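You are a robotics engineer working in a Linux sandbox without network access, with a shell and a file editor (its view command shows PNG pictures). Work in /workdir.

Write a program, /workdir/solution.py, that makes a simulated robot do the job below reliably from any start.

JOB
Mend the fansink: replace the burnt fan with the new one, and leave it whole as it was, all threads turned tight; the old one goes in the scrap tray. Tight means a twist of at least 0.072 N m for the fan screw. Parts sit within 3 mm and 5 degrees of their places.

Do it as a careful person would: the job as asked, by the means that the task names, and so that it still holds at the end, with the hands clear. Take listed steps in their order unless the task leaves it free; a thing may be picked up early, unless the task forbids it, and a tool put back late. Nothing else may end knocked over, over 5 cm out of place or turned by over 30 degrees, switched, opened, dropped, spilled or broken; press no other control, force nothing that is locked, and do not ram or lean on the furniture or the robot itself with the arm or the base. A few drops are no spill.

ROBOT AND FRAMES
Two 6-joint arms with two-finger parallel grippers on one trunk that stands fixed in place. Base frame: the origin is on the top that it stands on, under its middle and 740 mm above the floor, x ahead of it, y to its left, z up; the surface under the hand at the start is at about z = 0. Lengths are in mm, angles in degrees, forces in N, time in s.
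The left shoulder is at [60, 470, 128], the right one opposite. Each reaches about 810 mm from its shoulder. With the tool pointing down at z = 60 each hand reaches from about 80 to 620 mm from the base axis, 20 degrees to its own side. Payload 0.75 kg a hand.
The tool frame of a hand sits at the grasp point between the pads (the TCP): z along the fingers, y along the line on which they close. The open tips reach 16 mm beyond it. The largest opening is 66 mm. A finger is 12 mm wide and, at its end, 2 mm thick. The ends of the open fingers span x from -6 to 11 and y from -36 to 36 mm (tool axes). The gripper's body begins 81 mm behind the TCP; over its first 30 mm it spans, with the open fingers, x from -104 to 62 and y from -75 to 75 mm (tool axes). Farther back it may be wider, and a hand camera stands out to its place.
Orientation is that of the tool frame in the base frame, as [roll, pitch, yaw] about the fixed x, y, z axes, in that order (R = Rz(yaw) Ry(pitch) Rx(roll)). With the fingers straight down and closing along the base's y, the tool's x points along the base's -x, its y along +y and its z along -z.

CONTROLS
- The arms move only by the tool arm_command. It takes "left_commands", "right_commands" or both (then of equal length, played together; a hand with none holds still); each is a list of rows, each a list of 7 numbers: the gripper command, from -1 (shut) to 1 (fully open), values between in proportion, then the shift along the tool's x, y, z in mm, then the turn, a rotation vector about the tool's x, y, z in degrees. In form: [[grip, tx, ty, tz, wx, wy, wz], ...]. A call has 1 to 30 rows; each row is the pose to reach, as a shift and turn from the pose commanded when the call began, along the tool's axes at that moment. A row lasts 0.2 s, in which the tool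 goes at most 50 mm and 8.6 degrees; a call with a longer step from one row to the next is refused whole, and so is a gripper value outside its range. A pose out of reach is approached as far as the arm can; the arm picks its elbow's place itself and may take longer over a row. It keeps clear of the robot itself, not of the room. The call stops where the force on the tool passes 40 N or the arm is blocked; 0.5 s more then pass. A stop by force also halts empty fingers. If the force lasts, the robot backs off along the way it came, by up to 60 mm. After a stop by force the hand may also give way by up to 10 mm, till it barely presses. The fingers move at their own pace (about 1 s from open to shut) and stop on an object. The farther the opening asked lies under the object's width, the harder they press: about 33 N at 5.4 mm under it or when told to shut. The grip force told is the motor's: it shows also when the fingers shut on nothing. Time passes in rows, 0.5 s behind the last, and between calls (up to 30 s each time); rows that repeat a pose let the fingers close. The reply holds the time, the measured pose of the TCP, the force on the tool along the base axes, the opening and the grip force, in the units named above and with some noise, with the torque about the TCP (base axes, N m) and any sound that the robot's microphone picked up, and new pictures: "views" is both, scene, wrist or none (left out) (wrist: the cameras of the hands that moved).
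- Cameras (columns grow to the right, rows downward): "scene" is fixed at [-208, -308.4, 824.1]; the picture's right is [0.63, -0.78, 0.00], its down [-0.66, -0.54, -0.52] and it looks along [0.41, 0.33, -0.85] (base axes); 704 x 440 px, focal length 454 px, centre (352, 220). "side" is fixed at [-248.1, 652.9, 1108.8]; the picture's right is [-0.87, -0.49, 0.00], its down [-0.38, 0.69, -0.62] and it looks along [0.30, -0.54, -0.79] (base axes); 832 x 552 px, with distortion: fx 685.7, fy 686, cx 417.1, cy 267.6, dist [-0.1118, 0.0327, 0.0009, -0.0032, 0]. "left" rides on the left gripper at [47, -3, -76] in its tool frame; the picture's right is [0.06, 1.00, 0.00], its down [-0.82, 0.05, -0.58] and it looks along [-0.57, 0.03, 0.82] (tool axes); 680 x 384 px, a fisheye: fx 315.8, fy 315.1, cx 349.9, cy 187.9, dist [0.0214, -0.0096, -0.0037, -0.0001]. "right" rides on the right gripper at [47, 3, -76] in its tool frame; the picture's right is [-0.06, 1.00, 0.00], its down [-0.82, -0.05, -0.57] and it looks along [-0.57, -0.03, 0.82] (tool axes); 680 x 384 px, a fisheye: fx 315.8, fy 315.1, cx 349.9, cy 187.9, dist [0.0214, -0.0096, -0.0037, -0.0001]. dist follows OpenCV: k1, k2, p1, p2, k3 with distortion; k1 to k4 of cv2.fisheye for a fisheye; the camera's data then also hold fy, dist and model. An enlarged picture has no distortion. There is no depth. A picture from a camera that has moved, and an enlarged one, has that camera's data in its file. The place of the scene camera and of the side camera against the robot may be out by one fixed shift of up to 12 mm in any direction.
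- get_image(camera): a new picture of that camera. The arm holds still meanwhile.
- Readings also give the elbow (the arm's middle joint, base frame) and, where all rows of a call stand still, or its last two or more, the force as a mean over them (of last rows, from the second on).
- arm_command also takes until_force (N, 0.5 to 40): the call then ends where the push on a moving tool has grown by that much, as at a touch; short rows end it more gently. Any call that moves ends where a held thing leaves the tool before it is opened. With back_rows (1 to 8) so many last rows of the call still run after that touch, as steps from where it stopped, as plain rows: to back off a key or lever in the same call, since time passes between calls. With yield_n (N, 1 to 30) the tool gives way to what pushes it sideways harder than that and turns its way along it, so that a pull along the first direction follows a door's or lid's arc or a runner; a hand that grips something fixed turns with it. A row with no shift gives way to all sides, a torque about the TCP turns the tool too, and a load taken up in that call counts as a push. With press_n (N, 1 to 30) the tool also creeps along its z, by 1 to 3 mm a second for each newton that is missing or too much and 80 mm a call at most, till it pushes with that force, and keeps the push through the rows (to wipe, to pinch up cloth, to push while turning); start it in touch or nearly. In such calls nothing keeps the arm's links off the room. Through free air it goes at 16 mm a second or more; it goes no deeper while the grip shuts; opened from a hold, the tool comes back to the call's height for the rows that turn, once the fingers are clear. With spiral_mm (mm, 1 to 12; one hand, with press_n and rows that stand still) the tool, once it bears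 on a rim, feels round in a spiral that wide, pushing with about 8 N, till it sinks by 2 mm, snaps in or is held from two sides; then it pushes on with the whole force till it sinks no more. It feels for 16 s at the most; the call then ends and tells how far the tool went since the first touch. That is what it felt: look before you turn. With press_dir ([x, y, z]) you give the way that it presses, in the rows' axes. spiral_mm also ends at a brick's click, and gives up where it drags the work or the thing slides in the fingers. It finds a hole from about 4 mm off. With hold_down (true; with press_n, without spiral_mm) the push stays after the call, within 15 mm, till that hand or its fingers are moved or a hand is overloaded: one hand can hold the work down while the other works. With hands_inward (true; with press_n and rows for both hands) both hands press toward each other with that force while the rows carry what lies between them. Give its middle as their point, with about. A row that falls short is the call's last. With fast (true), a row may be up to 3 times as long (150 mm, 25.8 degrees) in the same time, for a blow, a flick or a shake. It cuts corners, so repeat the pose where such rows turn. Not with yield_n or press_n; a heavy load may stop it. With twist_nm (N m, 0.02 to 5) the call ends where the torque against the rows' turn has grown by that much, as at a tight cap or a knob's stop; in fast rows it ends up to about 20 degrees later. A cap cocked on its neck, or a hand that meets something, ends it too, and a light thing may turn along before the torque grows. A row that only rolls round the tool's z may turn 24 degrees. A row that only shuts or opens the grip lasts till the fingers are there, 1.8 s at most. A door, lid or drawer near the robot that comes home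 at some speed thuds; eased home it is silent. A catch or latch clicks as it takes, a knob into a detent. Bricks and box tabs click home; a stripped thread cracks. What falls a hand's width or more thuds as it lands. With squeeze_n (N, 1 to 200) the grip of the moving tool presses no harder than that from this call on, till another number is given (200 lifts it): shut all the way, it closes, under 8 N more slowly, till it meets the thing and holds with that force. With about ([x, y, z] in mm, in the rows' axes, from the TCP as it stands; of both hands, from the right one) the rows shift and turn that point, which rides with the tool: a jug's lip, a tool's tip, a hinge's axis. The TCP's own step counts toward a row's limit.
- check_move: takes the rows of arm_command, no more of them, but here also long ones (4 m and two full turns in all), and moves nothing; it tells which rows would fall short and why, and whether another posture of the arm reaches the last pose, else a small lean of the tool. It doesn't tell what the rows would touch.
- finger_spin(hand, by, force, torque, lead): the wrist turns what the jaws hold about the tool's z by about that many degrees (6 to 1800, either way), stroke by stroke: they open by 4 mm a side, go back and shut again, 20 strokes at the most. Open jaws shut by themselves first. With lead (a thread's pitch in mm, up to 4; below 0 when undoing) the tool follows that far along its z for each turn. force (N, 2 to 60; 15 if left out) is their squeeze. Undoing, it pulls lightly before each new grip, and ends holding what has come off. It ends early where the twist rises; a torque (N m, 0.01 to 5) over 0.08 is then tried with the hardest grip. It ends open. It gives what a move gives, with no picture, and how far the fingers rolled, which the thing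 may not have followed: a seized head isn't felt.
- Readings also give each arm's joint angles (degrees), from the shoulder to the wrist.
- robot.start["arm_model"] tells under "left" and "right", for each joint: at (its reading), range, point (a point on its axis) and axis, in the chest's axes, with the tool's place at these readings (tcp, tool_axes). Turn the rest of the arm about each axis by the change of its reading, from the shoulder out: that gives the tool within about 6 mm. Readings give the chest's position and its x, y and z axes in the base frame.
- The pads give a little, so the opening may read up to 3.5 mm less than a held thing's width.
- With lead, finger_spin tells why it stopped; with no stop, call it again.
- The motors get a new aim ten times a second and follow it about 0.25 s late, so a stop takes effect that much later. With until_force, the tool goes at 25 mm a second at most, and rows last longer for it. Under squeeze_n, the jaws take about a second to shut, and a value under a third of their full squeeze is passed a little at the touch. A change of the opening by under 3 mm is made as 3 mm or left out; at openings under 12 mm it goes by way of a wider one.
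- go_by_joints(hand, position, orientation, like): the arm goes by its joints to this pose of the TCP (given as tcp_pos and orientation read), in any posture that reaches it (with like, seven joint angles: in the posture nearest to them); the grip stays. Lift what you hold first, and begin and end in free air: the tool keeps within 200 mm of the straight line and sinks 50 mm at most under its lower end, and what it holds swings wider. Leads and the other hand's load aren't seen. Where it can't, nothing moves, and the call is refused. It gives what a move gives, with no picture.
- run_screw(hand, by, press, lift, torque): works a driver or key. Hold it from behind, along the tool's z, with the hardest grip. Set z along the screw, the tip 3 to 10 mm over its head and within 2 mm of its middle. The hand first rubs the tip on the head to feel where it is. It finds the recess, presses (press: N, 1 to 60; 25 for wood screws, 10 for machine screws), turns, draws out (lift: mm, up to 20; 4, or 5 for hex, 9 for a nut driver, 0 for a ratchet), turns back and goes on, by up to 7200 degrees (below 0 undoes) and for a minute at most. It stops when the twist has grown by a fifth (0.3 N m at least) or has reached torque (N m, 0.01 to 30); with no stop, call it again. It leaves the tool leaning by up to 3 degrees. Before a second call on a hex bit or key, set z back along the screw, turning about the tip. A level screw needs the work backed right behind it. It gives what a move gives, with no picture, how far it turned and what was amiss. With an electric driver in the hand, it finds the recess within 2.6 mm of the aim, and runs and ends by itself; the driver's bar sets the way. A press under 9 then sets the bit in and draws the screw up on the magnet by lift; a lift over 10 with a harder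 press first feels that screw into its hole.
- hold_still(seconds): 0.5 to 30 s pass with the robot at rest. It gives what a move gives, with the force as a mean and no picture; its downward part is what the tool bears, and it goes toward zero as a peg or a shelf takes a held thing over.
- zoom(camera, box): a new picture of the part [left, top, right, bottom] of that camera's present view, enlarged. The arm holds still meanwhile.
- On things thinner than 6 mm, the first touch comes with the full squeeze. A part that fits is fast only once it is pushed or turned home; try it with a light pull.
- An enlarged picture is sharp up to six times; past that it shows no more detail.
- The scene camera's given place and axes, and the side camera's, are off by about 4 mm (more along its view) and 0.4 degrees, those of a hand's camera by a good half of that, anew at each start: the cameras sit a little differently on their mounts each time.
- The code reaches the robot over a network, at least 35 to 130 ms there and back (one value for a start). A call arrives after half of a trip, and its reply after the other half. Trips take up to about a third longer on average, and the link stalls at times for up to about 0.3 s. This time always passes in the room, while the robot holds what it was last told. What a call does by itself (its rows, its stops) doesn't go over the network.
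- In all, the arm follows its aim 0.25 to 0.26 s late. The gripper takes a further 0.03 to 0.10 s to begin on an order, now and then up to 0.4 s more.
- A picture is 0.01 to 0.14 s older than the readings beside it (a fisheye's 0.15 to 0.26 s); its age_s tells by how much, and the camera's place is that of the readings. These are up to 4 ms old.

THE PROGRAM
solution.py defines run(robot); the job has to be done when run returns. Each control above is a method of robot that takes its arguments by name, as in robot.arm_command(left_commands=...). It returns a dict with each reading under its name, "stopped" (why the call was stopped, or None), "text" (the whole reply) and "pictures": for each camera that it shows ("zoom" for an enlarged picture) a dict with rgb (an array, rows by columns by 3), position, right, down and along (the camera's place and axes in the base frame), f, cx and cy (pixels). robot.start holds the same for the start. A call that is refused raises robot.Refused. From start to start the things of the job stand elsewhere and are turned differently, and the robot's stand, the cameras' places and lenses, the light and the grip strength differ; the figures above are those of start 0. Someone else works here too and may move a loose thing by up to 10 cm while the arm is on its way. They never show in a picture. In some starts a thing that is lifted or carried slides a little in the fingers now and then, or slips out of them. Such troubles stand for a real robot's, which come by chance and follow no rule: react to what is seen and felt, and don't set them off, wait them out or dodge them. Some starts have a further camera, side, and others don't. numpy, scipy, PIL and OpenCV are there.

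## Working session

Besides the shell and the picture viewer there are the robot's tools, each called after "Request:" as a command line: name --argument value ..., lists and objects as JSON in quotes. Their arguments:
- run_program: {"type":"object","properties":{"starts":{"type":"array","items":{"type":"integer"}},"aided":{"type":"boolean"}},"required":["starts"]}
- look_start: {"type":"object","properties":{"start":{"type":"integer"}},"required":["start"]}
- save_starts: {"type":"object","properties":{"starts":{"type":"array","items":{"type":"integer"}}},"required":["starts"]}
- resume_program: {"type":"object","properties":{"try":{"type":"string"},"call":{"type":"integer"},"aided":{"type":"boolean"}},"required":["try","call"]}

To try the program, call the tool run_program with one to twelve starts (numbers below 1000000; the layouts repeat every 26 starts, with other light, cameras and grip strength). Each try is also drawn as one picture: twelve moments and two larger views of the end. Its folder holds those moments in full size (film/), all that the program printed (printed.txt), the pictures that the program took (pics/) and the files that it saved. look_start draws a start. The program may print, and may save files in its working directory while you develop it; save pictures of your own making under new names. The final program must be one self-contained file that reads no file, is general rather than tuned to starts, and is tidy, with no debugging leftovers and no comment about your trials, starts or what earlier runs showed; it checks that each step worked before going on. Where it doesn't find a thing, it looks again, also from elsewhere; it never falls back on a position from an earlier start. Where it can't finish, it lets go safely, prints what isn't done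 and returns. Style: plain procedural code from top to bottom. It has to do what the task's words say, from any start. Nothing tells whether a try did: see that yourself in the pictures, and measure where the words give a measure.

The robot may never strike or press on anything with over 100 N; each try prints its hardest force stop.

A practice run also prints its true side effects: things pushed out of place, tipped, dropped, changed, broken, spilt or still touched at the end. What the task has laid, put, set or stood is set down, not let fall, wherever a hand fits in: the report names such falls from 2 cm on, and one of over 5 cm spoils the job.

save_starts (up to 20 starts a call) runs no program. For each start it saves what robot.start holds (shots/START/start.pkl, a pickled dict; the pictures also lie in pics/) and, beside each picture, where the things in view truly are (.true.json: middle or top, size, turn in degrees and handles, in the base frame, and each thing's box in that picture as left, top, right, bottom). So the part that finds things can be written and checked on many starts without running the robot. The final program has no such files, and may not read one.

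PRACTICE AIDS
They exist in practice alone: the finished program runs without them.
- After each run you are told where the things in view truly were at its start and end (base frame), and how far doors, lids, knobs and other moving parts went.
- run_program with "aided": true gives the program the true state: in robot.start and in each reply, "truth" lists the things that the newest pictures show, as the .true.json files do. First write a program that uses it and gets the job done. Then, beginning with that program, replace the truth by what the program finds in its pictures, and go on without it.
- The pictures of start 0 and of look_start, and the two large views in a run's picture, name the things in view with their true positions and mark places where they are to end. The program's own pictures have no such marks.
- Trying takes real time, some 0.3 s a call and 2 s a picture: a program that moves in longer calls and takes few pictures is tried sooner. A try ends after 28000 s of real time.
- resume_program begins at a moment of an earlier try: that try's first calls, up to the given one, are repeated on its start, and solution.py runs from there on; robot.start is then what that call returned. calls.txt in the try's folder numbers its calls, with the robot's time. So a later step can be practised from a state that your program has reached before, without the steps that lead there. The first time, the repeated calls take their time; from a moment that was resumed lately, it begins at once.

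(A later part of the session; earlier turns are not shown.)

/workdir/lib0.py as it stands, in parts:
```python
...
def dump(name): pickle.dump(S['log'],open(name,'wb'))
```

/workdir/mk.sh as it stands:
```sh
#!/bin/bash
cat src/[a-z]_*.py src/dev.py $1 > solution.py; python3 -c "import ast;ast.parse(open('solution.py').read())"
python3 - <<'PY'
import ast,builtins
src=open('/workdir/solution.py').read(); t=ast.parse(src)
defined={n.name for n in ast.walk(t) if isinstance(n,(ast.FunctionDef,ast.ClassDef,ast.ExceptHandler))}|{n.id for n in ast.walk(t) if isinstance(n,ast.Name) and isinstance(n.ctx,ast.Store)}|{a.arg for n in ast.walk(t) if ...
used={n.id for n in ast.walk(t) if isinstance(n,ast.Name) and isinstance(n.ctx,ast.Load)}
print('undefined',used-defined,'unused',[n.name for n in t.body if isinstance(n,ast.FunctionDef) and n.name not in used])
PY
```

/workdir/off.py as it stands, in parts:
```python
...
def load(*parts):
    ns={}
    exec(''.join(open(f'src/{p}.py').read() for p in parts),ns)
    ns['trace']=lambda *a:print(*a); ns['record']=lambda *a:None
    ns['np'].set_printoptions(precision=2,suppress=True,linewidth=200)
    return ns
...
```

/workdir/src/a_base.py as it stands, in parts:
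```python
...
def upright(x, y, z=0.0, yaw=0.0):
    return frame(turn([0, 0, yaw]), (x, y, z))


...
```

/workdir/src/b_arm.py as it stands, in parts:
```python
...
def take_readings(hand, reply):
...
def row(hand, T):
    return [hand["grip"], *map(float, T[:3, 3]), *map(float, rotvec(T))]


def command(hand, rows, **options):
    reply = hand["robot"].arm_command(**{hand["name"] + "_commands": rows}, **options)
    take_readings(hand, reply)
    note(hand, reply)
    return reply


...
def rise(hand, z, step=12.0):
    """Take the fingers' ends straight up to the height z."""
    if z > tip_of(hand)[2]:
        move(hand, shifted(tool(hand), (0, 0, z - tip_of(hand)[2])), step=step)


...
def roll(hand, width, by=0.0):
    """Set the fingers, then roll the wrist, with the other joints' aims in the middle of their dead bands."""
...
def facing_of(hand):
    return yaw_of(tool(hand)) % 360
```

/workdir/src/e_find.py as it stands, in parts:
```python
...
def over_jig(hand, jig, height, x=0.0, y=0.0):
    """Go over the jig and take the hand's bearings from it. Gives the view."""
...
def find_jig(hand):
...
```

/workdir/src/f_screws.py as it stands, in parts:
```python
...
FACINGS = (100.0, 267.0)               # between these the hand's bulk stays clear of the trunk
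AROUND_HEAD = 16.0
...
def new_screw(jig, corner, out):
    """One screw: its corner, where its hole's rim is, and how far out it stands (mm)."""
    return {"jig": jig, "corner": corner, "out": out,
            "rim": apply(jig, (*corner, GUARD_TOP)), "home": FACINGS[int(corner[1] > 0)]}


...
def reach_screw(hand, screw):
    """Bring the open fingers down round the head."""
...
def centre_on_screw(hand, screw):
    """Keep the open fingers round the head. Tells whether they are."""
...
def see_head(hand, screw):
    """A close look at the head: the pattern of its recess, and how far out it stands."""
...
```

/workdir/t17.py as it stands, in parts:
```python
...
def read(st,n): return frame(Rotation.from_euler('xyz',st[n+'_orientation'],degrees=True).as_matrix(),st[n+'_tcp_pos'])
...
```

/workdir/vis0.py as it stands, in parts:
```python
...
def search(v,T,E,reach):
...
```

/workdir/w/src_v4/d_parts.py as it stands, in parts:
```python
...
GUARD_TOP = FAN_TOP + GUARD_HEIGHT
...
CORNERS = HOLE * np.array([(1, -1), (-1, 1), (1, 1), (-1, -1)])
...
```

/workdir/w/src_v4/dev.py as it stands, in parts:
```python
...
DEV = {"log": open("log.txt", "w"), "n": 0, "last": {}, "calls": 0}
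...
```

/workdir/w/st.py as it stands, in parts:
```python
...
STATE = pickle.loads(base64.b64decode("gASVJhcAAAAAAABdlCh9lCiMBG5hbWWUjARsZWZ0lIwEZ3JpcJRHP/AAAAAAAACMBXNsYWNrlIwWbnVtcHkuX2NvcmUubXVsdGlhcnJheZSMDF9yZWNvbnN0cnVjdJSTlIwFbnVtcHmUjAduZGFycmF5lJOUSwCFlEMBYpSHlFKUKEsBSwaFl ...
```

Request:
run_program --starts '[70,62,63,64,65,66,67,68,69,71,72,73]' --aided false

```text
start 70: the program ran to its end; ended at 679 s after 514 calls; force stops 0; side effects: none; picture: runs/039_start70/film.png
truly, at the start (base frame, mm): server heat sink middle [110.0, -50.0, 39.0], turned -90.0 degrees; new fan middle [144.0, -185.0, 13.0], turned 48.0 degrees; finger guard middle [110.0, -50.0, 66.0], turned -90.0 degrees; fan screw middle [85.0, -26.0, 54.0], turned -90.0 degrees; fan screw middle [134.0, -75.0, 54.0], turned -90.0 degrees; burnt fan middle [110.0, -50.0, 51.0], turned -90.0 degrees; scrap tray top [92.0, 199.0, 4.0], turned -116.0 degrees; cold plate leaflet middle [343.0, -260.0, 133.0], turned 91.0 degrees; fansink leaflet middle [311.0, 259.0, 133.0], turned -91.0 degrees; scrap tray middle [92.0, 199.0, 18.0], turned -116.0 degrees; dust cap middle [535.0, 121.0, 10.0], turned 90.0 degrees; short cross screwdriver middle [-10.0, -283.0, 69.0], turned -90.0 degrees; dust cap middle [535.0, 179.0, 10.0], turned 90.0 degrees; manifold block middle [580.0, -355.0, 8.0], turned 90.0 degrees; copper base plate middle [580.0, -210.0, 9.0], turned 90.0 degrees; hose fitting middle [615.0, 126.0, 23.0], turned 90.0 degrees
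truly, at the end (base frame, mm): server heat sink middle [110.0, -50.0, 39.0], turned -90.0 degrees; new fan middle [110.0, -50.0, 51.0], turned -90.0 degrees; finger guard middle [110.0, -50.0, 66.0], turned -90.0 degrees; fan screw middle [86.0, -25.0, 54.0], turned 134.0 degrees; fan screw middle [134.0, -75.0, 54.0], turned 141.0 degrees; burnt fan middle [98.0, 199.0, 17.0], turned -90.0 degrees; scrap tray top [92.0, 199.0, 4.0], turned -116.0 degrees; short cross screwdriver middle [-10.0, -283.0, 69.0], turned -90.0 degrees; fansink leaflet middle [311.0, 259.0, 133.0], turned -91.0 degrees; scrap tray middle [92.0, 199.0, 18.0], turned -116.0 degrees; cold plate leaflet middle [343.0, -260.0, 133.0], turned 91.0 degrees
The fansink is mended.

start 62: the simulator could not run this start; take another

start 63: the program ran to its end; ended at 690 s after 543 calls; force stops 0; side effects: none; picture: runs/039_start63/film.png
truly, at the start (base frame, mm): server heat sink middle [110.0, 0.0, 39.0], turned -90.0 degrees; new fan middle [114.0, -269.0, 13.0], turned 38.0 degrees; finger guard middle [110.0, 0.0, 66.0], turned -90.0 degrees; fan screw middle [86.0, 24.0, 54.0], turned -90.0 degrees; fan screw middle [134.0, -25.0, 54.0], turned -90.0 degrees; burnt fan middle [110.0, 0.0, 51.0], turned -90.0 degrees; scrap tray top [60.0, 229.0, 4.0], turned -112.0 degrees; fansink leaflet middle [298.0, 258.0, 133.0], turned -93.0 degrees; cold plate leaflet middle [336.0, -210.0, 133.0], turned 90.0 degrees; dust cap middle [535.0, 171.0, 10.0], turned 90.0 degrees; dust cap middle [535.0, 229.0, 10.0], turned 90.0 degrees; hex driver middle [602.0, 340.0, 69.0], turned 90.0 degrees; hose fitting middle [615.0, 176.0, 23.0], turned 90.0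 degrees; hose fitting middle [615.0, 224.0, 23.0], turned 90.0 degrees; short cross screwdriver middle [-10.0, -233.0, 69.0], turned -90.0 degrees; socket screw middle [695.0, 155.0, 18.0], turned 90.0 degrees
truly, at the end (base frame, mm): server heat sink middle [110.0, 0.0, 39.0], turned -91.0 degrees; new fan middle [110.0, 0.0, 50.0], turned -91.0 degrees; finger guard middle [110.0, 0.0, 66.0], turned -90.0 degrees; fan screw middle [86.0, 25.0, 54.0], turned 124.0 degrees; fan screw middle [134.0, -25.0, 54.0], turned 119.0 degrees; burnt fan middle [67.0, 228.0, 17.0], turned -90.0 degrees; scrap tray top [60.0, 229.0, 4.0], turned -112.0 degrees; short cross screwdriver middle [-10.0, -233.0, 69.0], turned -90.0 degrees; fansink leaflet middle [298.0, 258.0, 133.0], turned -93.0 degrees; scrap tray middle [60.0, 229.0, 18.0], turned -112.0 degrees; cold plate leaflet middle [336.0, -210.0, 133.0], turned 90.0 degrees
The fansink is mended.

start 64: the program ran to its end; ended at 682 s after 512 calls; force stops 0; side effects: none; picture: runs/039_start64/film.png
truly, at the start (base frame, mm): server heat sink middle [110.0, 0.0, 39.0], turned -90.0 degrees; new fan middle [165.0, -188.0, 13.0], turned 69.0 degrees; finger guard middle [110.0, 0.0, 66.0], turned -90.0 degrees; burnt fan middle [110.0, 0.0, 51.0], turned -90.0 degrees; scrap tray top [30.0, 239.0, 4.0], turned -103.0 degrees; cold plate leaflet middle [336.0, -210.0, 133.0], turned 90.0 degrees; fansink leaflet middle [291.0, 347.0, 133.0], turned -101.0 degrees; dust cap middle [535.0, 229.0, 10.0], turned 90.0 degrees; dust cap middle [535.0, 171.0, 10.0], turned 90.0 degrees; hex driver middle [602.0, 340.0, 69.0], turned 90.0 degrees; copper base plate middle [580.0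, -160.0, 9.0], turned 90.0 degrees; hose fitting middle [615.0, 224.0, 23.0], turned 90.0 degrees; hose fitting middle [615.0, 176.0, 23.0], turned 90.0 degrees; manifold block middle [580.0, -305.0, 8.0], turned 90.0 degrees; short cross screwdriver middle [-10.0, -233.0, 69.0], turned -90.0 degrees; fibre gasket middle [685.0, -160.0, 18.0], turned 90.0 degrees
truly, at the end (base frame, mm): server heat sink middle [110.0, 0.0, 39.0], turned -91.0 degrees; new fan middle [110.0, -1.0, 51.0], turned -91.0 degrees; finger guard middle [110.0, 0.0, 66.0], turned -90.0 degrees; fan screw middle [86.0, 25.0, 54.0], turned 133.0 degrees; fan screw middle [134.0, -25.0, 54.0], turned 133.0 degrees; burnt fan middle [25.0, 236.0, 17.0], turned -90.0 degrees; scrap tray top [30.0, 239.0, 4.0], turned -103.0 degrees; short cross screwdriver middle [-10.0, -233.0, 69.0], turned -90.0 degrees; fansink leaflet middle [291.0, 347.0, 133.0], turned -101.0 degrees; scrap tray middle [30.0, 239.0, 18.0], turned -103.0 degrees; cold plate leaflet middle [336.0, -210.0, 133.0], turned 90.0 degrees
The fansink is mended.

start 65: the program ran to its end; ended at 620 s after 504 calls; force stops 0; side effects: none; picture: runs/039_start65/film.png
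truly, at the start (base frame, mm): server heat sink middle [110.0, 0.0, 39.0], turned -90.0 degrees; new fan middle [112.0, -232.0, 13.0], turned -136.0 degrees; finger guard middle [110.0, 0.0, 66.0], turned -90.0 degrees; fan screw middle [86.0, 24.0, 54.0], turned -90.0 degrees; fan screw middle [134.0, -25.0, 54.0], turned -90.0 degrees; burnt fan middle [110.0, 0.0, 51.0], turned -90.0 degrees; scrap tray top [13.0, 253.0, 4.0], turned -91.0 degrees; cold plate leaflet middle [336.0, -210.0, 133.0], turned 90.0 degrees; fansink leaflet middle [338.0, 247.0, 133.0], turned -80.0 degrees; copper base plate middle [580.0, -160.0, 9.0], turned 90.0 degrees; hose fitting middle [615.0, 224.0, 23.0], turned 90.0 degrees; hex driver middle [602.0, 340.0, 69.0], turned 90.0 degrees; manifold block middle [580.0, -305.0, 8.0], turned 90.0 degrees; short cross screwdriver middle [-10.0, -233.0, 69.0], turned -90.0 degrees; scrap tray middle [13.0, 253.0, 18.0], turned -91.0 degrees; fibre gasket middle [685.0, -160.0, 18.0], turned 90.0 degrees
truly, at the end (base frame, mm): server heat sink middle [110.0, 0.0, 39.0], turned -91.0 degrees; new fan middle [110.0, 0.0, 51.0], turned -91.0 degrees; finger guard middle [110.0, 0.0, 66.0], turned -90.0 degrees; fan screw middle [86.0, 25.0, 54.0], turned 128.0 degrees; fan screw middle [134.0, -25.0, 54.0], turned 128.0 degrees; burnt fan middle [10.0, 250.0, 17.0], turned -91.0 degrees; scrap tray top [13.0, 253.0, 4.0], turned -91.0 degrees; short cross screwdriver middle [-10.0, -233.0, 69.0], turned -90.0 degrees; scrap tray middle [13.0, 253.0, 18.0], turned -91.0 degrees; fansink leaflet middle [338.0, 247.0, 133.0], turned -80.0 degrees; cold plate leaflet middle [336.0, -210.0, 133.0], turned 90.0 degrees
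The fansink is mended.

start 66: the program ran to its end; ended at 655 s after 549 calls; force stops 0; side effects: none; picture: runs/039_start66/film.png
truly, at the start (base frame, mm): server heat sink middle [110.0, 0.0, 39.0], turned -90.0 degrees; new fan middle [119.0, -133.0, 13.0], turned 170.0 degrees; finger guard middle [110.0, 0.0, 66.0], turned -90.0 degrees; fan screw middle [86.0, 24.0, 54.0], turned -90.0 degrees; fan screw middle [134.0, -25.0, 54.0], turned -90.0 degrees; burnt fan middle [110.0, 0.0, 51.0], turned -90.0 degrees; scrap tray top [106.0, 186.0, 4.0], turned -89.0 degrees; fansink leaflet middle [325.0, 282.0, 133.0], turned -88.0 degrees; cold plate leaflet middle [336.0, -210.0, 133.0], turned 90.0 degrees; scrap tray middle [106.0, 186.0, 18.0], turned -89.0 degrees; dust cap middle [535.0, 171.0, 10.0], turned 90.0 degrees; short cross screwdriver middle [-10.0, -233.0, 69.0], turned -90.0 degrees; hex driver middle [602.0, 340.0, 69.0], turned 90.0 degrees; hose fitting middle [615.0, 176.0, 23.0], turned 90.0 degrees; copper base plate middle [580.0, -160.0, 9.0], turned 90.0 degrees
truly, at the end (base frame, mm): server heat sink middle [110.0, 0.0, 39.0], turned -90.0 degrees; new fan middle [110.0, 1.0, 51.0], turned -90.0 degrees; finger guard middle [110.0, 1.0, 66.0], turned -90.0 degrees; fan screw middle [86.0, 25.0, 54.0], turned 111.0 degrees; fan screw middle [135.0, -24.0, 54.0], turned 126.0 degrees; burnt fan middle [112.0, 186.0, 17.0], turned -89.0 degrees; scrap tray top [106.0, 186.0, 4.0], turned -89.0 degrees; short cross screwdriver middle [-10.0, -233.0, 69.0], turned -90.0 degrees; fansink leaflet middle [325.0, 282.0, 133.0], turned -88.0 degrees; scrap tray middle [106.0, 186.0, 18.0], turned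 -89.0 degrees; cold plate leaflet middle [336.0, -210.0, 133.0], turned 90.0 degrees
The fansink is mended.

start 67: the program ran to its end; ended at 640 s after 527 calls; force stops 0; side effects: none; picture: runs/039_start67/film.png
truly, at the start (base frame, mm): server heat sink middle [110.0, 0.0, 39.0], turned -90.0 degrees; new fan middle [95.0, -197.0, 13.0], turned -79.0 degrees; finger guard middle [110.0, 0.0, 66.0], turned -90.0 degrees; burnt fan middle [110.0, 0.0, 51.0], turned -90.0 degrees; scrap tray top [7.0, 257.0, 4.0], turned -106.0 degrees; cold plate leaflet middle [336.0, -210.0, 133.0], turned 90.0 degrees; fansink leaflet middle [284.0, 320.0, 133.0], turned -97.0 degrees; dust cap middle [535.0, 171.0, 10.0], turned 90.0 degrees; dust cap middle [535.0, 229.0, 10.0], turned 90.0 degrees; hex driver middle [602.0, 340.0, 69.0], turned 90.0 degrees; copper base plate middle [580.0, -160.0, 9.0], turned 90.0 degrees; hose fitting middle [615.0, 176.0, 23.0], turned 90.0 degrees; hose fitting middle [615.0, 224.0, 23.0], turned 90.0 degrees; manifold block middle [580.0, -305.0, 8.0], turned 90.0 degrees; short cross screwdriver middle [-10.0, -233.0, 69.0], turned -90.0 degrees; socket screw middle [695.0, 245.0, 18.0], turned 90.0 degrees
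truly, at the end (base frame, mm): server heat sink middle [110.0, 0.0, 39.0], turned -91.0 degrees; new fan middle [110.0, 0.0, 50.0], turned -91.0 degrees; finger guard middle [110.0, 0.0, 66.0], turned -90.0 degrees; fan screw middle [86.0, 25.0, 54.0], turned 104.0 degrees; fan screw middle [134.0, -25.0, 54.0], turned 124.0 degrees; burnt fan middle [11.0, 256.0, 17.0], turned -90.0 degrees; scrap tray top [7.0, 257.0, 4.0], turned -106.0 degrees; short cross screwdriver middle [-10.0, -233.0, 69.0], turned -90.0 degrees; fansink leaflet middle [284.0, 320.0, 133.0], turned -97.0 degrees; scrap tray middle [7.0, 257.0, 18.0], turned -106.0 degrees; cold plate leaflet middle [336.0, -210.0, 133.0], turned 90.0 degrees
The fansink is mended.

start 68: the simulator could not run this start; take another

start 69: the simulator could not run this start; take another

start 71: the program ran to its end; ended at 714 s after 592 calls; force stops 0; side effects: none; picture: runs/039_start71/film.png
truly, at the start (base frame, mm): server heat sink middle [110.0, 0.0, 39.0], turned -90.0 degrees; new fan middle [67.0, -248.0, 13.0], turned -16.0 degrees; finger guard middle [110.0, 0.0, 66.0], turned -90.0 degrees; fan screw middle [85.0, 24.0, 54.0], turned -90.0 degrees; fan screw middle [134.0, -25.0, 54.0], turned -90.0 degrees; burnt fan middle [110.0, 0.0, 51.0], turned -90.0 degrees; scrap tray top [45.0, 205.0, 4.0], turned -65.0 degrees; fansink leaflet middle [316.0, 294.0, 133.0], turned -74.0 degrees; cold plate leaflet middle [336.0, -210.0, 133.0], turned 90.0 degrees; dust cap middle [535.0, 171.0, 10.0], turned 90.0 degrees; dust cap middle [535.0, 229.0, 10.0], turned 90.0 degrees; manifold block middle [580.0, -305.0, 8.0], turned 90.0 degrees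; hose fitting middle [615.0, 176.0, 23.0], turned 90.0 degrees; hex driver middle [601.0, 341.0, 69.0], turned 90.0 degrees; scrap tray middle [45.0, 205.0, 18.0], turned -65.0 degrees; hose fitting middle [615.0, 224.0, 23.0], turned 90.0 degrees
truly, at the end (base frame, mm): server heat sink middle [110.0, 0.0, 39.0], turned -90.0 degrees; new fan middle [110.0, 0.0, 51.0], turned -90.0 degrees; finger guard middle [110.0, 0.0, 66.0], turned -90.0 degrees; fan screw middle [86.0, 25.0, 54.0], turned 124.0 degrees; fan screw middle [134.0, -25.0, 54.0], turned 127.0 degrees; burnt fan middle [48.0, 204.0, 17.0], turned -90.0 degrees; scrap tray top [45.0, 205.0, 4.0], turned -65.0 degrees; short cross screwdriver middle [-10.0, -233.0, 69.0], turned -90.0 degrees; fansink leaflet middle [316.0, 294.0, 133.0], turned -74.0 degrees; scrap tray middle [45.0, 205.0, 18.0], turned -65.0 degrees; cold plate leaflet middle [336.0, -210.0, 133.0], turned 90.0 degrees
The fansink is mended.

start 72: the program ran to its end; ended at 673 s after 536 calls; force stops 0; side effects: none; picture: runs/039_start72/film.png
truly, at the start (base frame, mm): server heat sink middle [110.0, 0.0, 39.0], turned -90.0 degrees; new fan middle [164.0, -176.0, 13.0], turned -175.0 degrees; finger guard middle [110.0, 0.0, 66.0], turned -90.0 degrees; fan screw middle [86.0, 24.0, 54.0], turned -90.0 degrees; fan screw middle [134.0, -25.0, 54.0], turned -90.0 degrees; burnt fan middle [110.0, 0.0, 51.0], turned -90.0 degrees; scrap tray top [108.0, 237.0, 4.0], turned -90.0 degrees; dust cap middle [535.0, 171.0, 10.0], turned 90.0 degrees; dust cap middle [535.0, 229.0, 10.0], turned 90.0 degrees; fansink leaflet middle [298.0, 331.0, 133.0], turned -89.0 degrees; cold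 plate leaflet middle [336.0, -210.0, 133.0], turned 90.0 degrees; hex driver middle [602.0, 340.0, 69.0], turned 90.0 degrees; hose fitting middle [615.0, 176.0, 23.0], turned 90.0 degrees; hose fitting middle [615.0, 224.0, 23.0], turned 90.0 degrees; socket screw middle [695.0, 185.0, 18.0], turned 90.0 degrees; short cross screwdriver middle [-10.0, -233.0, 69.0], turned -90.0 degrees
truly, at the end (base frame, mm): server heat sink middle [110.0, 0.0, 39.0], turned -91.0 degrees; new fan middle [110.0, 0.0, 51.0], turned -91.0 degrees; finger guard middle [110.0, 0.0, 66.0], turned -91.0 degrees; fan screw middle [86.0, 25.0, 54.0], turned 109.0 degrees; fan screw middle [134.0, -25.0, 54.0], turned 134.0 degrees; burnt fan middle [107.0, 234.0, 17.0], turned -91.0 degrees; scrap tray top [108.0, 237.0, 4.0], turned -90.0 degrees; short cross screwdriver middle [-10.0, -233.0, 69.0], turned -90.0 degrees; fansink leaflet middle [298.0, 331.0, 133.0], turned -89.0 degrees; scrap tray middle [108.0, 237.0, 18.0], turned -90.0 degrees; cold plate leaflet middle [336.0, -210.0, 133.0], turned 90.0 degrees
The fansink is mended.

start 73: the program ran to its end; ended at 645 s after 479 calls; force stops 0; side effects: none; picture: runs/039_start73/film.png
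truly, at the start (base frame, mm): server heat sink middle [110.0, 0.0, 39.0], turned -90.0 degrees; new fan middle [142.0, -141.0, 13.0], turned -59.0 degrees; finger guard middle [110.0, 0.0, 66.0], turned -90.0 degrees; fan screw middle [134.0, -25.0, 54.0], turned -90.0 degrees; burnt fan middle [110.0, 0.0, 51.0], turned -90.0 degrees; scrap tray top [5.0, 248.0, 4.0], turned -85.0 degrees; cold plate leaflet middle [336.0, -210.0, 133.0], turned 90.0 degrees; fansink leaflet middle [340.0, 233.0, 133.0], turned -88.0 degrees; copper base plate middle [580.0, -160.0, 9.0], turned 90.0 degrees; dust cap middle [535.0, 171.0, 10.0], turned 90.0 degrees; hex driver middle [602.0, 340.0, 69.0], turned 90.0 degrees; manifold block middle [580.0, -305.0, 8.0], turned 90.0 degrees; short cross screwdriver middle [-10.0, -233.0, 69.0], turned -90.0 degrees; fibre gasket middle [685.0, -160.0, 18.0], turned 90.0 degrees; scrap tray middle [5.0, 248.0, 18.0], turned -85.0 degrees; skived fin insert middle [695.0, -25.0, 7.0], turned 90.0 degrees
truly, at the end (base frame, mm): server heat sink middle [110.0, 0.0, 39.0], turned -90.0 degrees; new fan middle [110.0, 0.0, 51.0], turned -90.0 degrees; finger guard middle [110.0, -1.0, 66.0], turned -90.0 degrees; fan screw middle [86.0, 25.0, 54.0], turned 117.0 degrees; fan screw middle [134.0, -25.0, 54.0], turned 128.0 degrees; burnt fan middle [5.0, 246.0, 17.0], turned -90.0 degrees; scrap tray top [5.0, 248.0, 4.0], turned -85.0 degrees; short cross screwdriver middle [-10.0, -233.0, 69.0], turned -90.0 degrees; scrap tray middle [5.0, 248.0, 18.0], turned -85.0 degrees; fansink leaflet middle [340.0, 233.0, 133.0], turned -88.0 degrees; cold plate leaflet middle [336.0, -210.0, 133.0], turned 90.0 degrees
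The fansink is mended.
```

```bash
cd /workdir; md5sum solution.py; cp solution.py w/final_v1.py; ls runs/039_start71; head -c 900 runs/039_start71/calls.txt; echo; for d in runs/039_start*; do echo "$d $(cat $d/printed.txt | tr '\n' ' ') | thud/crack/left: $(grep -ciE 'thud|crack|left the|slip' $d/calls.txt)"; done; ls x*.py
```

```text
ba3573eda2ffdc934bb3340412bb369e  solution.py
calls.txt
film
film.png
pics
printed.txt
solution.py
1 1.3 s arm_command
2 2.5 s arm_command
3 4.5 s arm_command
4 5.5 s hold_still
5 5.7 s zoom
6 8.6 s arm_command
7 9.6 s hold_still
8 9.7 s zoom
9 12.8 s arm_command
10 13.9 s hold_still
11 14.0 s zoom
12 15.2 s arm_command
13 16.3 s hold_still
14 16.4 s zoom
15 18.4 s arm_command
16 21.4 s arm_command
17 22.5 s hold_still
18 22.6 s zoom
19 23.5 s arm_command
20 24.3 s arm_command
21 25.1 s arm_command
22 25.9 s arm_command
23 26.7 s arm_command
24 27.5 s arm_command
25 28.3 s arm_command
26 29.4 s hold_still
27 29.5 s zoom
28 31.3 s arm_command
29 32.7 s arm_command
30 33.8 s hold_still
31 33.9 s zoom
32 36.7 s arm_command
33 39.5 s arm_command
34 42.3 s arm_command
35 45.1 s arm_command
36 45.9 s arm_command
37 46.7 s arm_command
38 47.5 s arm_command
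39 50.2 s arm_command
40 53.0 s arm_command
41 56.0 s arm_command
42 58.6 s arm_command
43 61.2 s arm_command
44 64.0 s arm_command
45 66
runs/039_start63 The fansink is mended.  | thud/crack/left: 0
runs/039_start64 The fansink is mended.  | thud/crack/left: 0
runs/039_start65 The fansink is mended.  | thud/crack/left: 0
runs/039_start66 The fansink is mended.  | thud/crack/left: 0
runs/039_start67 The fansink is mended.  | thud/crack/left: 0
runs/039_start70 The fansink is mended.  | thud/crack/left: 0
runs/039_start71 The fansink is mended.  | thud/crack/left: 0
runs/039_start72 The fansink is mended.  | thud/crack/left: 0
runs/039_start73 The fansink is mended.  | thud/crack/left: 0
x0.py
x1.py
x10.py
x11.py
x2.py
x3.py
x4.py
x5.py
x6.py
x7.py
x8.py
x9.py
```

View /workdir/runs/039_start70/film.png

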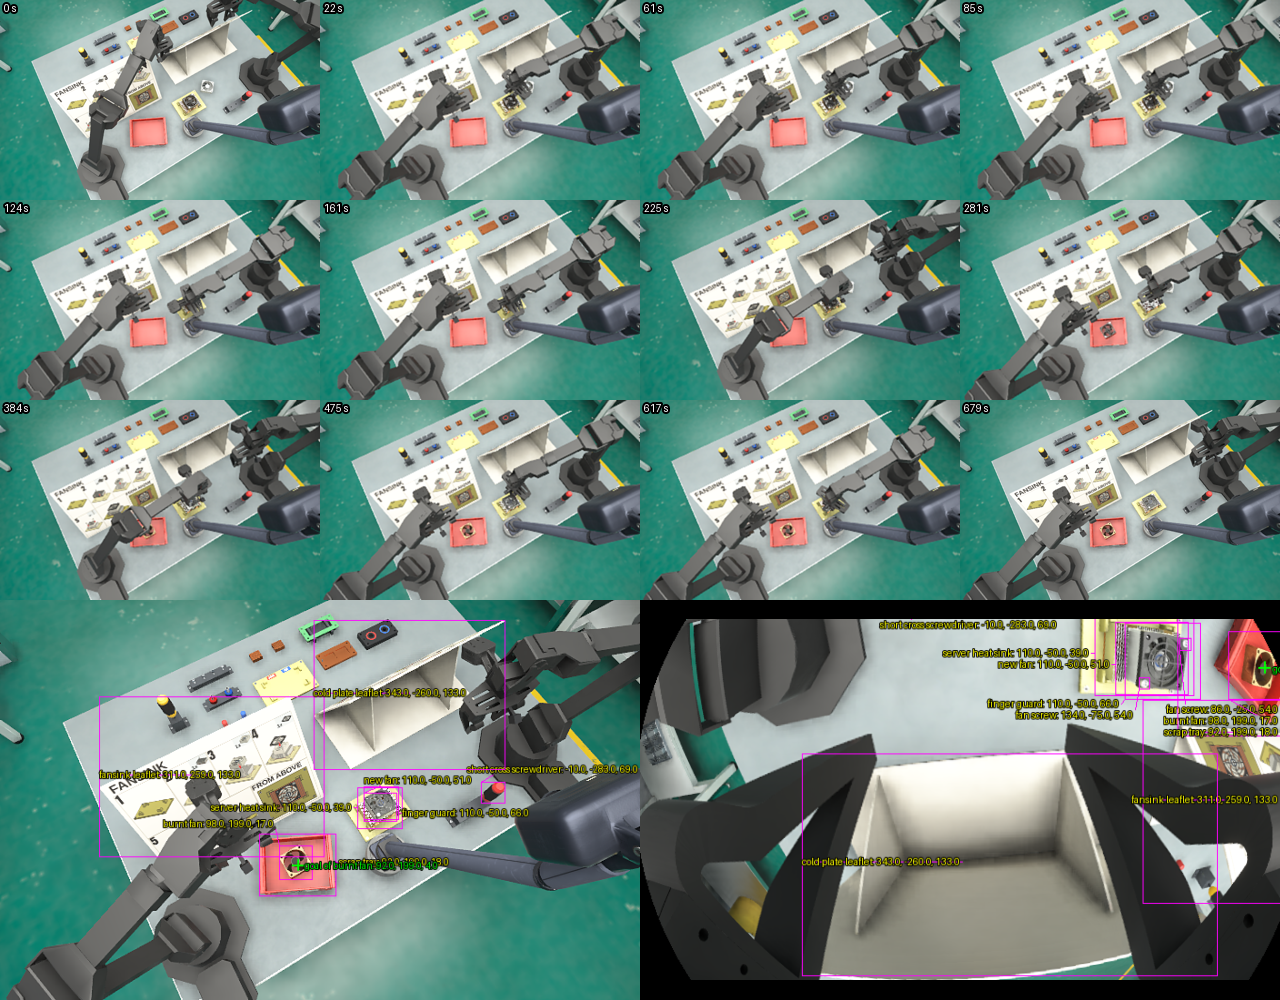

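```bash
cd /workdir && grep -l squeeze_n x*.py; for f in $(grep -l squeeze_n x*.py | tail -2); do echo "## $f"; cat $f; done; cat emb.py; ls runs/039_start67/pics | head -8; ls runs/039_start67/pics | wc -l; tail -30 runs/039_start67/calls.txt | tr '\n' ';'; for d in runs/0*; do if grep -qs -i "squeeze" $d/log.txt; then echo $d; fi; done
```

```text
x7.py
x8.py
## x7.py

def screw_yaws():
    return [(t["centre"][0], t["yaw"]) for t in DEV["last"].get("truth", []) if t["name"] == "fan screw"]


def squeeze_test(hand, jig, corners):
    for corner in corners:
        screw = new_screw(jig, corner, 0.0)
        reach_screw(hand, screw)
        see_head(hand, screw)
        for squeeze in (6, 9, 12, 15, 18, 21, 24, 28, 200):
            command(hand, [row(hand, np.eye(4))], squeeze_n=squeeze)
            before = see_head(hand, screw)[0]
            home = screw["home"]
            if home != FACINGS[0]:
                roll(hand, AROUND_HEAD, 25)
            centre_on_screw(hand, screw)
            roll(hand, 0, 0)
            command(hand, [row(hand, np.eye(4))] * 6)
            roll(hand, 0, -25)
            force = DEV["last"][hand["name"] + "_gripper_force"]
            roll(hand, AROUND_HEAD, facing_of(hand) - home)
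            after = see_head(hand, screw)[0]
            print("corner", corner, "squeeze", squeeze, "force", force, "alike", round(float(after @ before), 2), screw_yaws())
            if after @ before < 0.75:
                break
        command(hand, [row(hand, np.eye(4))], squeeze_n=200)
        rise(hand, GUARD_TOP + 20, step=5)


def run(robot):
    left, right, jig, corners = STATE
    right["robot"] = robot
    take_readings(right, robot.start)
    right["slack"] = np.zeros(6)
    over_jig(right, jig, 110)
    squeeze_test(right, jig, corners)
## x8.py

def screw_yaws():
    return [(t["centre"][0], t["yaw"]) for t in DEV["last"].get("truth", []) if t["name"] == "fan screw"]


def squeeze_test(hand, jig, corners):
    for corner in corners:
        screw = new_screw(jig, corner, 0.0)
        reach_screw(hand, screw)
        see_head(hand, screw)
        for squeeze in (6, 9, 12, 15, 18, 21, 24, 28, 200):
            command(hand, [row(hand, np.eye(4))], squeeze_n=squeeze)
            before = see_head(hand, screw)[0]
            home = screw["home"]
            if home != FACINGS[0]:
                roll(hand, AROUND_HEAD, 25)
            centre_on_screw(hand, screw)
            roll(hand, 0, 0)
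            command(hand, [row(hand, np.eye(4))] * 6)
            roll(hand, 0, -25)
            force = DEV["last"][hand["name"] + "_gripper_force"]
            roll(hand, AROUND_HEAD, facing_of(hand) - home)
            after = see_head(hand, screw)[0]
            print("corner", corner, "squeeze", squeeze, "force", force, "alike", round(float(after @ before), 2), screw_yaws())
            if after @ before < 0.75:
                break
        command(hand, [row(hand, np.eye(4))], squeeze_n=200)
        rise(hand, GUARD_TOP + 20, step=5)


def run(robot):
    left, right, jig, corners = STATE
    right["robot"] = robot
    take_readings(right, robot.start)
    right["slack"] = np.zeros(6)
    over_jig(right, jig, 110)
    squeeze_test(right, jig, corners)


def run(robot):
    left, right = new_hand(robot, "left"), new_hand(robot, "right")
    clear_the_bench(left)
    clear_the_bench(right)
    travel(left, lookouts(left)[0])
    jig = find_jig(right)
    over_jig(right, jig, 95)
    squeeze_test(right, jig, CORNERS[:2])
import sys,base64
print('\nimport base64\nSTATE = pickle.loads(base64.b64decode("%s"))\n'%base64.b64encode(open(sys.argv[1],'rb').read()).decode())
000_left.json
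000_left.png
000_right.json
000_right.png
000_scene.json
000_scene.png
000_side.json
000_side.png
130
498 608.8 s arm_command;499 609.9 s hold_still;500 609.9 s zoom;501 610.8 s arm_command;502 611.6 s arm_command;503 612.4 s arm_command;504 614.0 s arm_command;505 615.5 s arm_command;506 616.6 s hold_still;507 616.7 s zoom;508 617.5 s arm_command;509 619.1 s arm_command;510 620.6 s arm_command;511 621.7 s hold_still;512 621.7 s zoom;513 623.4 s arm_command;514 624.9 s arm_command;515 626.0 s hold_still;516 626.0 s zoom;517 627.1 s hold_still;518 627.2 s zoom;519 628.4 s hold_still;520 628.5 s zoom;521 629.9 s arm_command;522 631.7 s arm_command;523 635.1 s arm_command;524 636.1 s hold_still;525 636.2 s zoom;526 637.3 s arm_command;527 640.1 s arm_command;
```

```bash
cd /workdir && python3 - <<'E'
import glob,re,os
rows=[]
for d in sorted(glob.glob('runs/023_*')+glob.glob('runs/037_*')):
    L=open(d+'/log.txt').read().split('\n')
    st=[l for l in L if l.startswith('stroke')]
    f=[float(re.search(r'w [\d.]+ ([\d.]+)',l).group(1)) for l in st if ' True ' in l]
    neg=[l for l in st if l.startswith('stroke -32')]
    print(d, 'grip',round(sorted(f)[len(f)//2],1),'short undo strokes',len(neg),'last',st[-1][st[-1].find('[(') :])
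E
```

```text
runs/023_start31 grip 33.0 short undo strokes 2 last [('screw', 86, 25, 54, 125, 0)]
runs/023_start32 grip 33.0 short undo strokes 2 last [('screw', 86, 25, 54, 128, 0), ('screw', 134, -25, 54, 128, 0)]
runs/023_start37 grip 22.9 short undo strokes 2 last [('screw', 86, 25, 54, 135, 0), ('screw', 134, -25, 54, 135, 0)]
runs/023_start38 grip 33.0 short undo strokes 2 last [('screw', 85, 24, 54, 116, 0)]
runs/023_start40 grip 32.9 short undo strokes 2 last [('screw', 85, 24, 54, 140, 0), ('screw', 134, -25, 54, 134, 0)]
runs/023_start41 grip 33.1 short undo strokes 2 last [('screw', 85, 25, 54, 123, 0), ('screw', 134, -25, 54, 101, 0)]
runs/023_start45 grip 33.1 short undo strokes 2 last [('screw', 86, 25, 54, 124, 0)]
runs/023_start46 grip 30.1 short undo strokes 2 last [('screw', 85, 25, 54, 119, 0), ('screw', 134, -24, 54, 133, 0)]
runs/023_start49 grip 33.1 short undo strokes 2 last [('screw', 86, 25, 54, 107, 0)]
runs/037_start50 grip 31.1 short undo strokes 2 last [('screw', 86, 25, 54, 128, 0), ('screw', 134, -25, 54, 130, 0)]
runs/037_start51 grip 22.1 short undo strokes 2 last [('screw', 86, 25, 54, 126, 0), ('screw', 134, -25, 54, 120, 0)]
runs/037_start52 grip 23.0 short undo strokes 2 last [('screw', 86, -25, 54, 133, 0), ('screw', 134, -75, 54, 128, 0)]
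runs/037_start54 grip 22.9 short undo strokes 2 last [('screw', 86, 25, 54, 132, 0), ('screw', 134, -25, 54, 123, 0)]
runs/037_start58 grip 23.0 short undo strokes 2 last [('screw', 86, 25, 54, 127, 0), ('screw', 134, -25, 54, 131, 0)]
runs/037_start59 grip 33.1 short undo strokes 2 last [('screw', 85, 25, 54, 117, 0)]
runs/037_start60 grip 33.0 short undo strokes 2 last [('screw', 86, 25, 54, 123, 0), ('screw', 134, -25, 54, 125, 0)]
runs/037_start61 grip 22.0 short undo strokes 2 last [('screw', 86, 25, 54, 131, 0), ('screw', 134, -25, 54, 131, 0)]
```

Request:
save_starts --starts '[67]'

```text
shots/67: start.pkl, pics/000_scene.true.json, pics/000_right.true.json, pics/000_left.true.json, pics/000_side.true.json
```

```bash
cd /workdir && cat > t80.py <<'E'
import pickle,sys,types
ns={}; exec(open('w/final_v1.py').read(),ns)
st=pickle.load(open(f'shots/{sys.argv[1]}/start.pkl','rb'))
h=ns['new_hand'](types.SimpleNamespace(start=st),'right'); h.pop('robot')
pickle.dump(h,open('w/hand.pkl','wb'))
E
python3 t80.py 67 && python3 emb.py w/hand.pkl > w/st.py && cat > x12.py <<'E'

def screw_yaws():
    return [(t["centre"][0], t["yaw"]) for t in DEV["last"].get("truth", []) if t["name"] == "fan screw"]


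def twist(hand, n=3):
    return float(np.mean([hand["robot"].hold_still(seconds=0.5)[hand["name"] + "_wrist_torque"][2] for _ in range(n)]))


def ramp(hand, sign, steps, by, label):
    out, f0 = [], facing_of(hand)
    for k in range(steps):
        command(hand, [row(hand, upright(0, 0, 0, sign * by))] * 2)
        out.append(round(twist(hand), 3))
    print(label, "rolled", round(f0 - facing_of(hand), 1), "grip", DEV["last"][hand["name"] + "_gripper_force"], out, "tail mean", round(float(np.mean(out[steps // 2:])), 3))


def twist_test(hand, jig, corners):
    for corner in corners:
        screw = new_screw(jig, corner, 0.0)
        reach_screw(hand, screw)
        see_head(hand, screw)
        roll(hand, AROUND_HEAD, facing_of(hand) - (125 if screw["home"] == FACINGS[0] else 245))
        centre_on_screw(hand, screw)
        see_head(hand, screw)
        print("corner", corner, screw_yaws())
        ramp(hand, 1, 8, 0.7, "free cw  ")
        ramp(hand, -1, 8, 0.7, "free ccw ")
        roll(hand, 0, 0)
        ramp(hand, -1, 20, 0.7, "held ccw ")
        roll(hand, AROUND_HEAD, 0)
        see_head(hand, screw)
        DEV["last"] = hand["robot"].get_image(camera=hand["name"])
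        print("after", screw_yaws())
        roll(hand, 0, 0)
        ramp(hand, 1, 20, 2.0, "held cw  ")
        roll(hand, AROUND_HEAD, 0)
        DEV["last"] = hand["robot"].get_image(camera=hand["name"])
        print("after", screw_yaws())
        rise(hand, GUARD_TOP + 20, step=5)


def run(robot):
    right = STATE
    right["robot"] = robot
    take_readings(right, robot.start)
    jig = find_jig(right)
    over_jig(right, jig, 106)
    twist_test(right, jig, CORNERS[:2] * -1)
E
./mk.sh "w/st.py x12.py"
```

```text
undefined {'base64'} unused ['run', 'run']
```

Request:
resume_program --try "039_start67" --call 527 --aided true

```text
start 67: the program ran to its end; ended at 1163 s after 511 calls; force stops 0; side effects: none; picture: runs/041_start67/film.png
truly, at the start (base frame, mm): server heat sink middle [110.0, 0.0, 39.0], turned -90.0 degrees; new fan middle [95.0, -197.0, 13.0], turned -79.0 degrees; finger guard middle [110.0, 0.0, 66.0], turned -90.0 degrees; burnt fan middle [110.0, 0.0, 51.0], turned -90.0 degrees; scrap tray top [7.0, 257.0, 4.0], turned -106.0 degrees; cold plate leaflet middle [336.0, -210.0, 133.0], turned 90.0 degrees; fansink leaflet middle [284.0, 320.0, 133.0], turned -97.0 degrees; dust cap middle [535.0, 171.0, 10.0], turned 90.0 degrees; dust cap middle [535.0, 229.0, 10.0], turned 90.0 degrees; hex driver middle [602.0, 340.0, 69.0], turned 90.0 degrees; copper base plate middle [580.0, -160.0, 9.0], turned 90.0 degrees; hose fitting middle [615.0, 176.0, 23.0], turned 90.0 degrees; hose fitting middle [615.0, 224.0, 23.0], turned 90.0 degrees; manifold block middle [580.0, -305.0, 8.0], turned 90.0 degrees; short cross screwdriver middle [-10.0, -233.0, 69.0], turned -90.0 degrees; socket screw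 middle [695.0, 245.0, 18.0], turned 90.0 degrees
truly, at the end (base frame, mm): server heat sink middle [110.0, 0.0, 39.0], turned -90.0 degrees; new fan middle [110.0, 1.0, 50.0], turned -90.0 degrees; finger guard middle [110.0, 0.0, 66.0], turned -90.0 degrees; fan screw middle [86.0, 25.0, 54.0], turned 105.0 degrees; fan screw middle [135.0, -24.0, 54.0], turned 128.0 degrees; burnt fan middle [11.0, 256.0, 17.0], turned -90.0 degrees; scrap tray top [7.0, 257.0, 4.0], turned -106.0 degrees; fansink leaflet middle [284.0, 320.0, 133.0], turned -97.0 degrees; short cross screwdriver middle [-10.0, -233.0, 69.0], turned -90.0 degrees; cold plate leaflet middle [336.0, -210.0, 133.0], turned 90.0 degrees; scrap tray middle [7.0, 257.0, 18.0], turned -106.0 degrees
corner [-24.5  24.5] [(86.0, 104.0)]
free cw   rolled 5.3 grip 0.1 [0.027, 0.0, 0.01, 0.037, 0.047, 0.027, -0.003, -0.003] tail mean 0.017
free ccw  rolled -5.2 grip 0.0 [-0.01, -0.007, -0.053, 0.01, 0.017, -0.033, 0.013, -0.037] tail mean -0.01
held ccw  rolled -13.0 grip 22.9 [0.033, -0.04, 0.013, 0.0, 0.017, -0.02, -0.017, 0.013, 0.003, -0.037, -0.047, -0.053, 0.003, 0.01, -0.053, -0.003, -0.06, -0.02, -0.043, -0.043] tail mean -0.031
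after [(86.0, 104.0), (134.0, 124.0)]
held cw   rolled 39.6 grip 25.7 [0.017, 0.0, -0.003, 0.02, 0.0, 0.003, 0.003, 0.003, 0.0, 0.0, 0.003, -0.01, -0.013, 0.017, 0.023, 0.007, -0.01, 0.053, 0.013, 0.04] tail mean 0.012
after [(86.0, 104.0), (134.0, 124.0)]
corner [ 24.5 -24.5] [(86.0, 104.0), (134.0, 124.0)]
free cw   rolled 5.4 grip 0.1 [0.017, 0.053, 0.02, 0.01, 0.053, 0.023, 0.027, 0.027] tail mean 0.033
free ccw  rolled -5.1 grip 0.0 [-0.037, -0.027, -0.033, -0.017, -0.037, 0.027, -0.033, 0.003] tail mean -0.01
held ccw  rolled -13.5 grip 33.0 [-0.03, -0.063, -0.06, -0.05, -0.053, -0.043, -0.053, -0.04, -0.047, -0.05, -0.047, -0.043, -0.053, -0.047, -0.047, -0.07, -0.03, -0.047, -0.057, -0.06] tail mean -0.05
after [(85.0, 105.0), (135.0, 134.0)]
held cw   rolled 39.0 grip 32.9 [0.033, 0.03, 0.047, 0.063, 0.04, 0.063, 0.053, 0.047, 0.037, 0.03, 0.047, 0.027, 0.013, 0.007, 0.053, 0.067, 0.057, 0.067, 0.077, 0.063] tail mean 0.048
after [(86.0, 105.0), (135.0, 128.0)]
```

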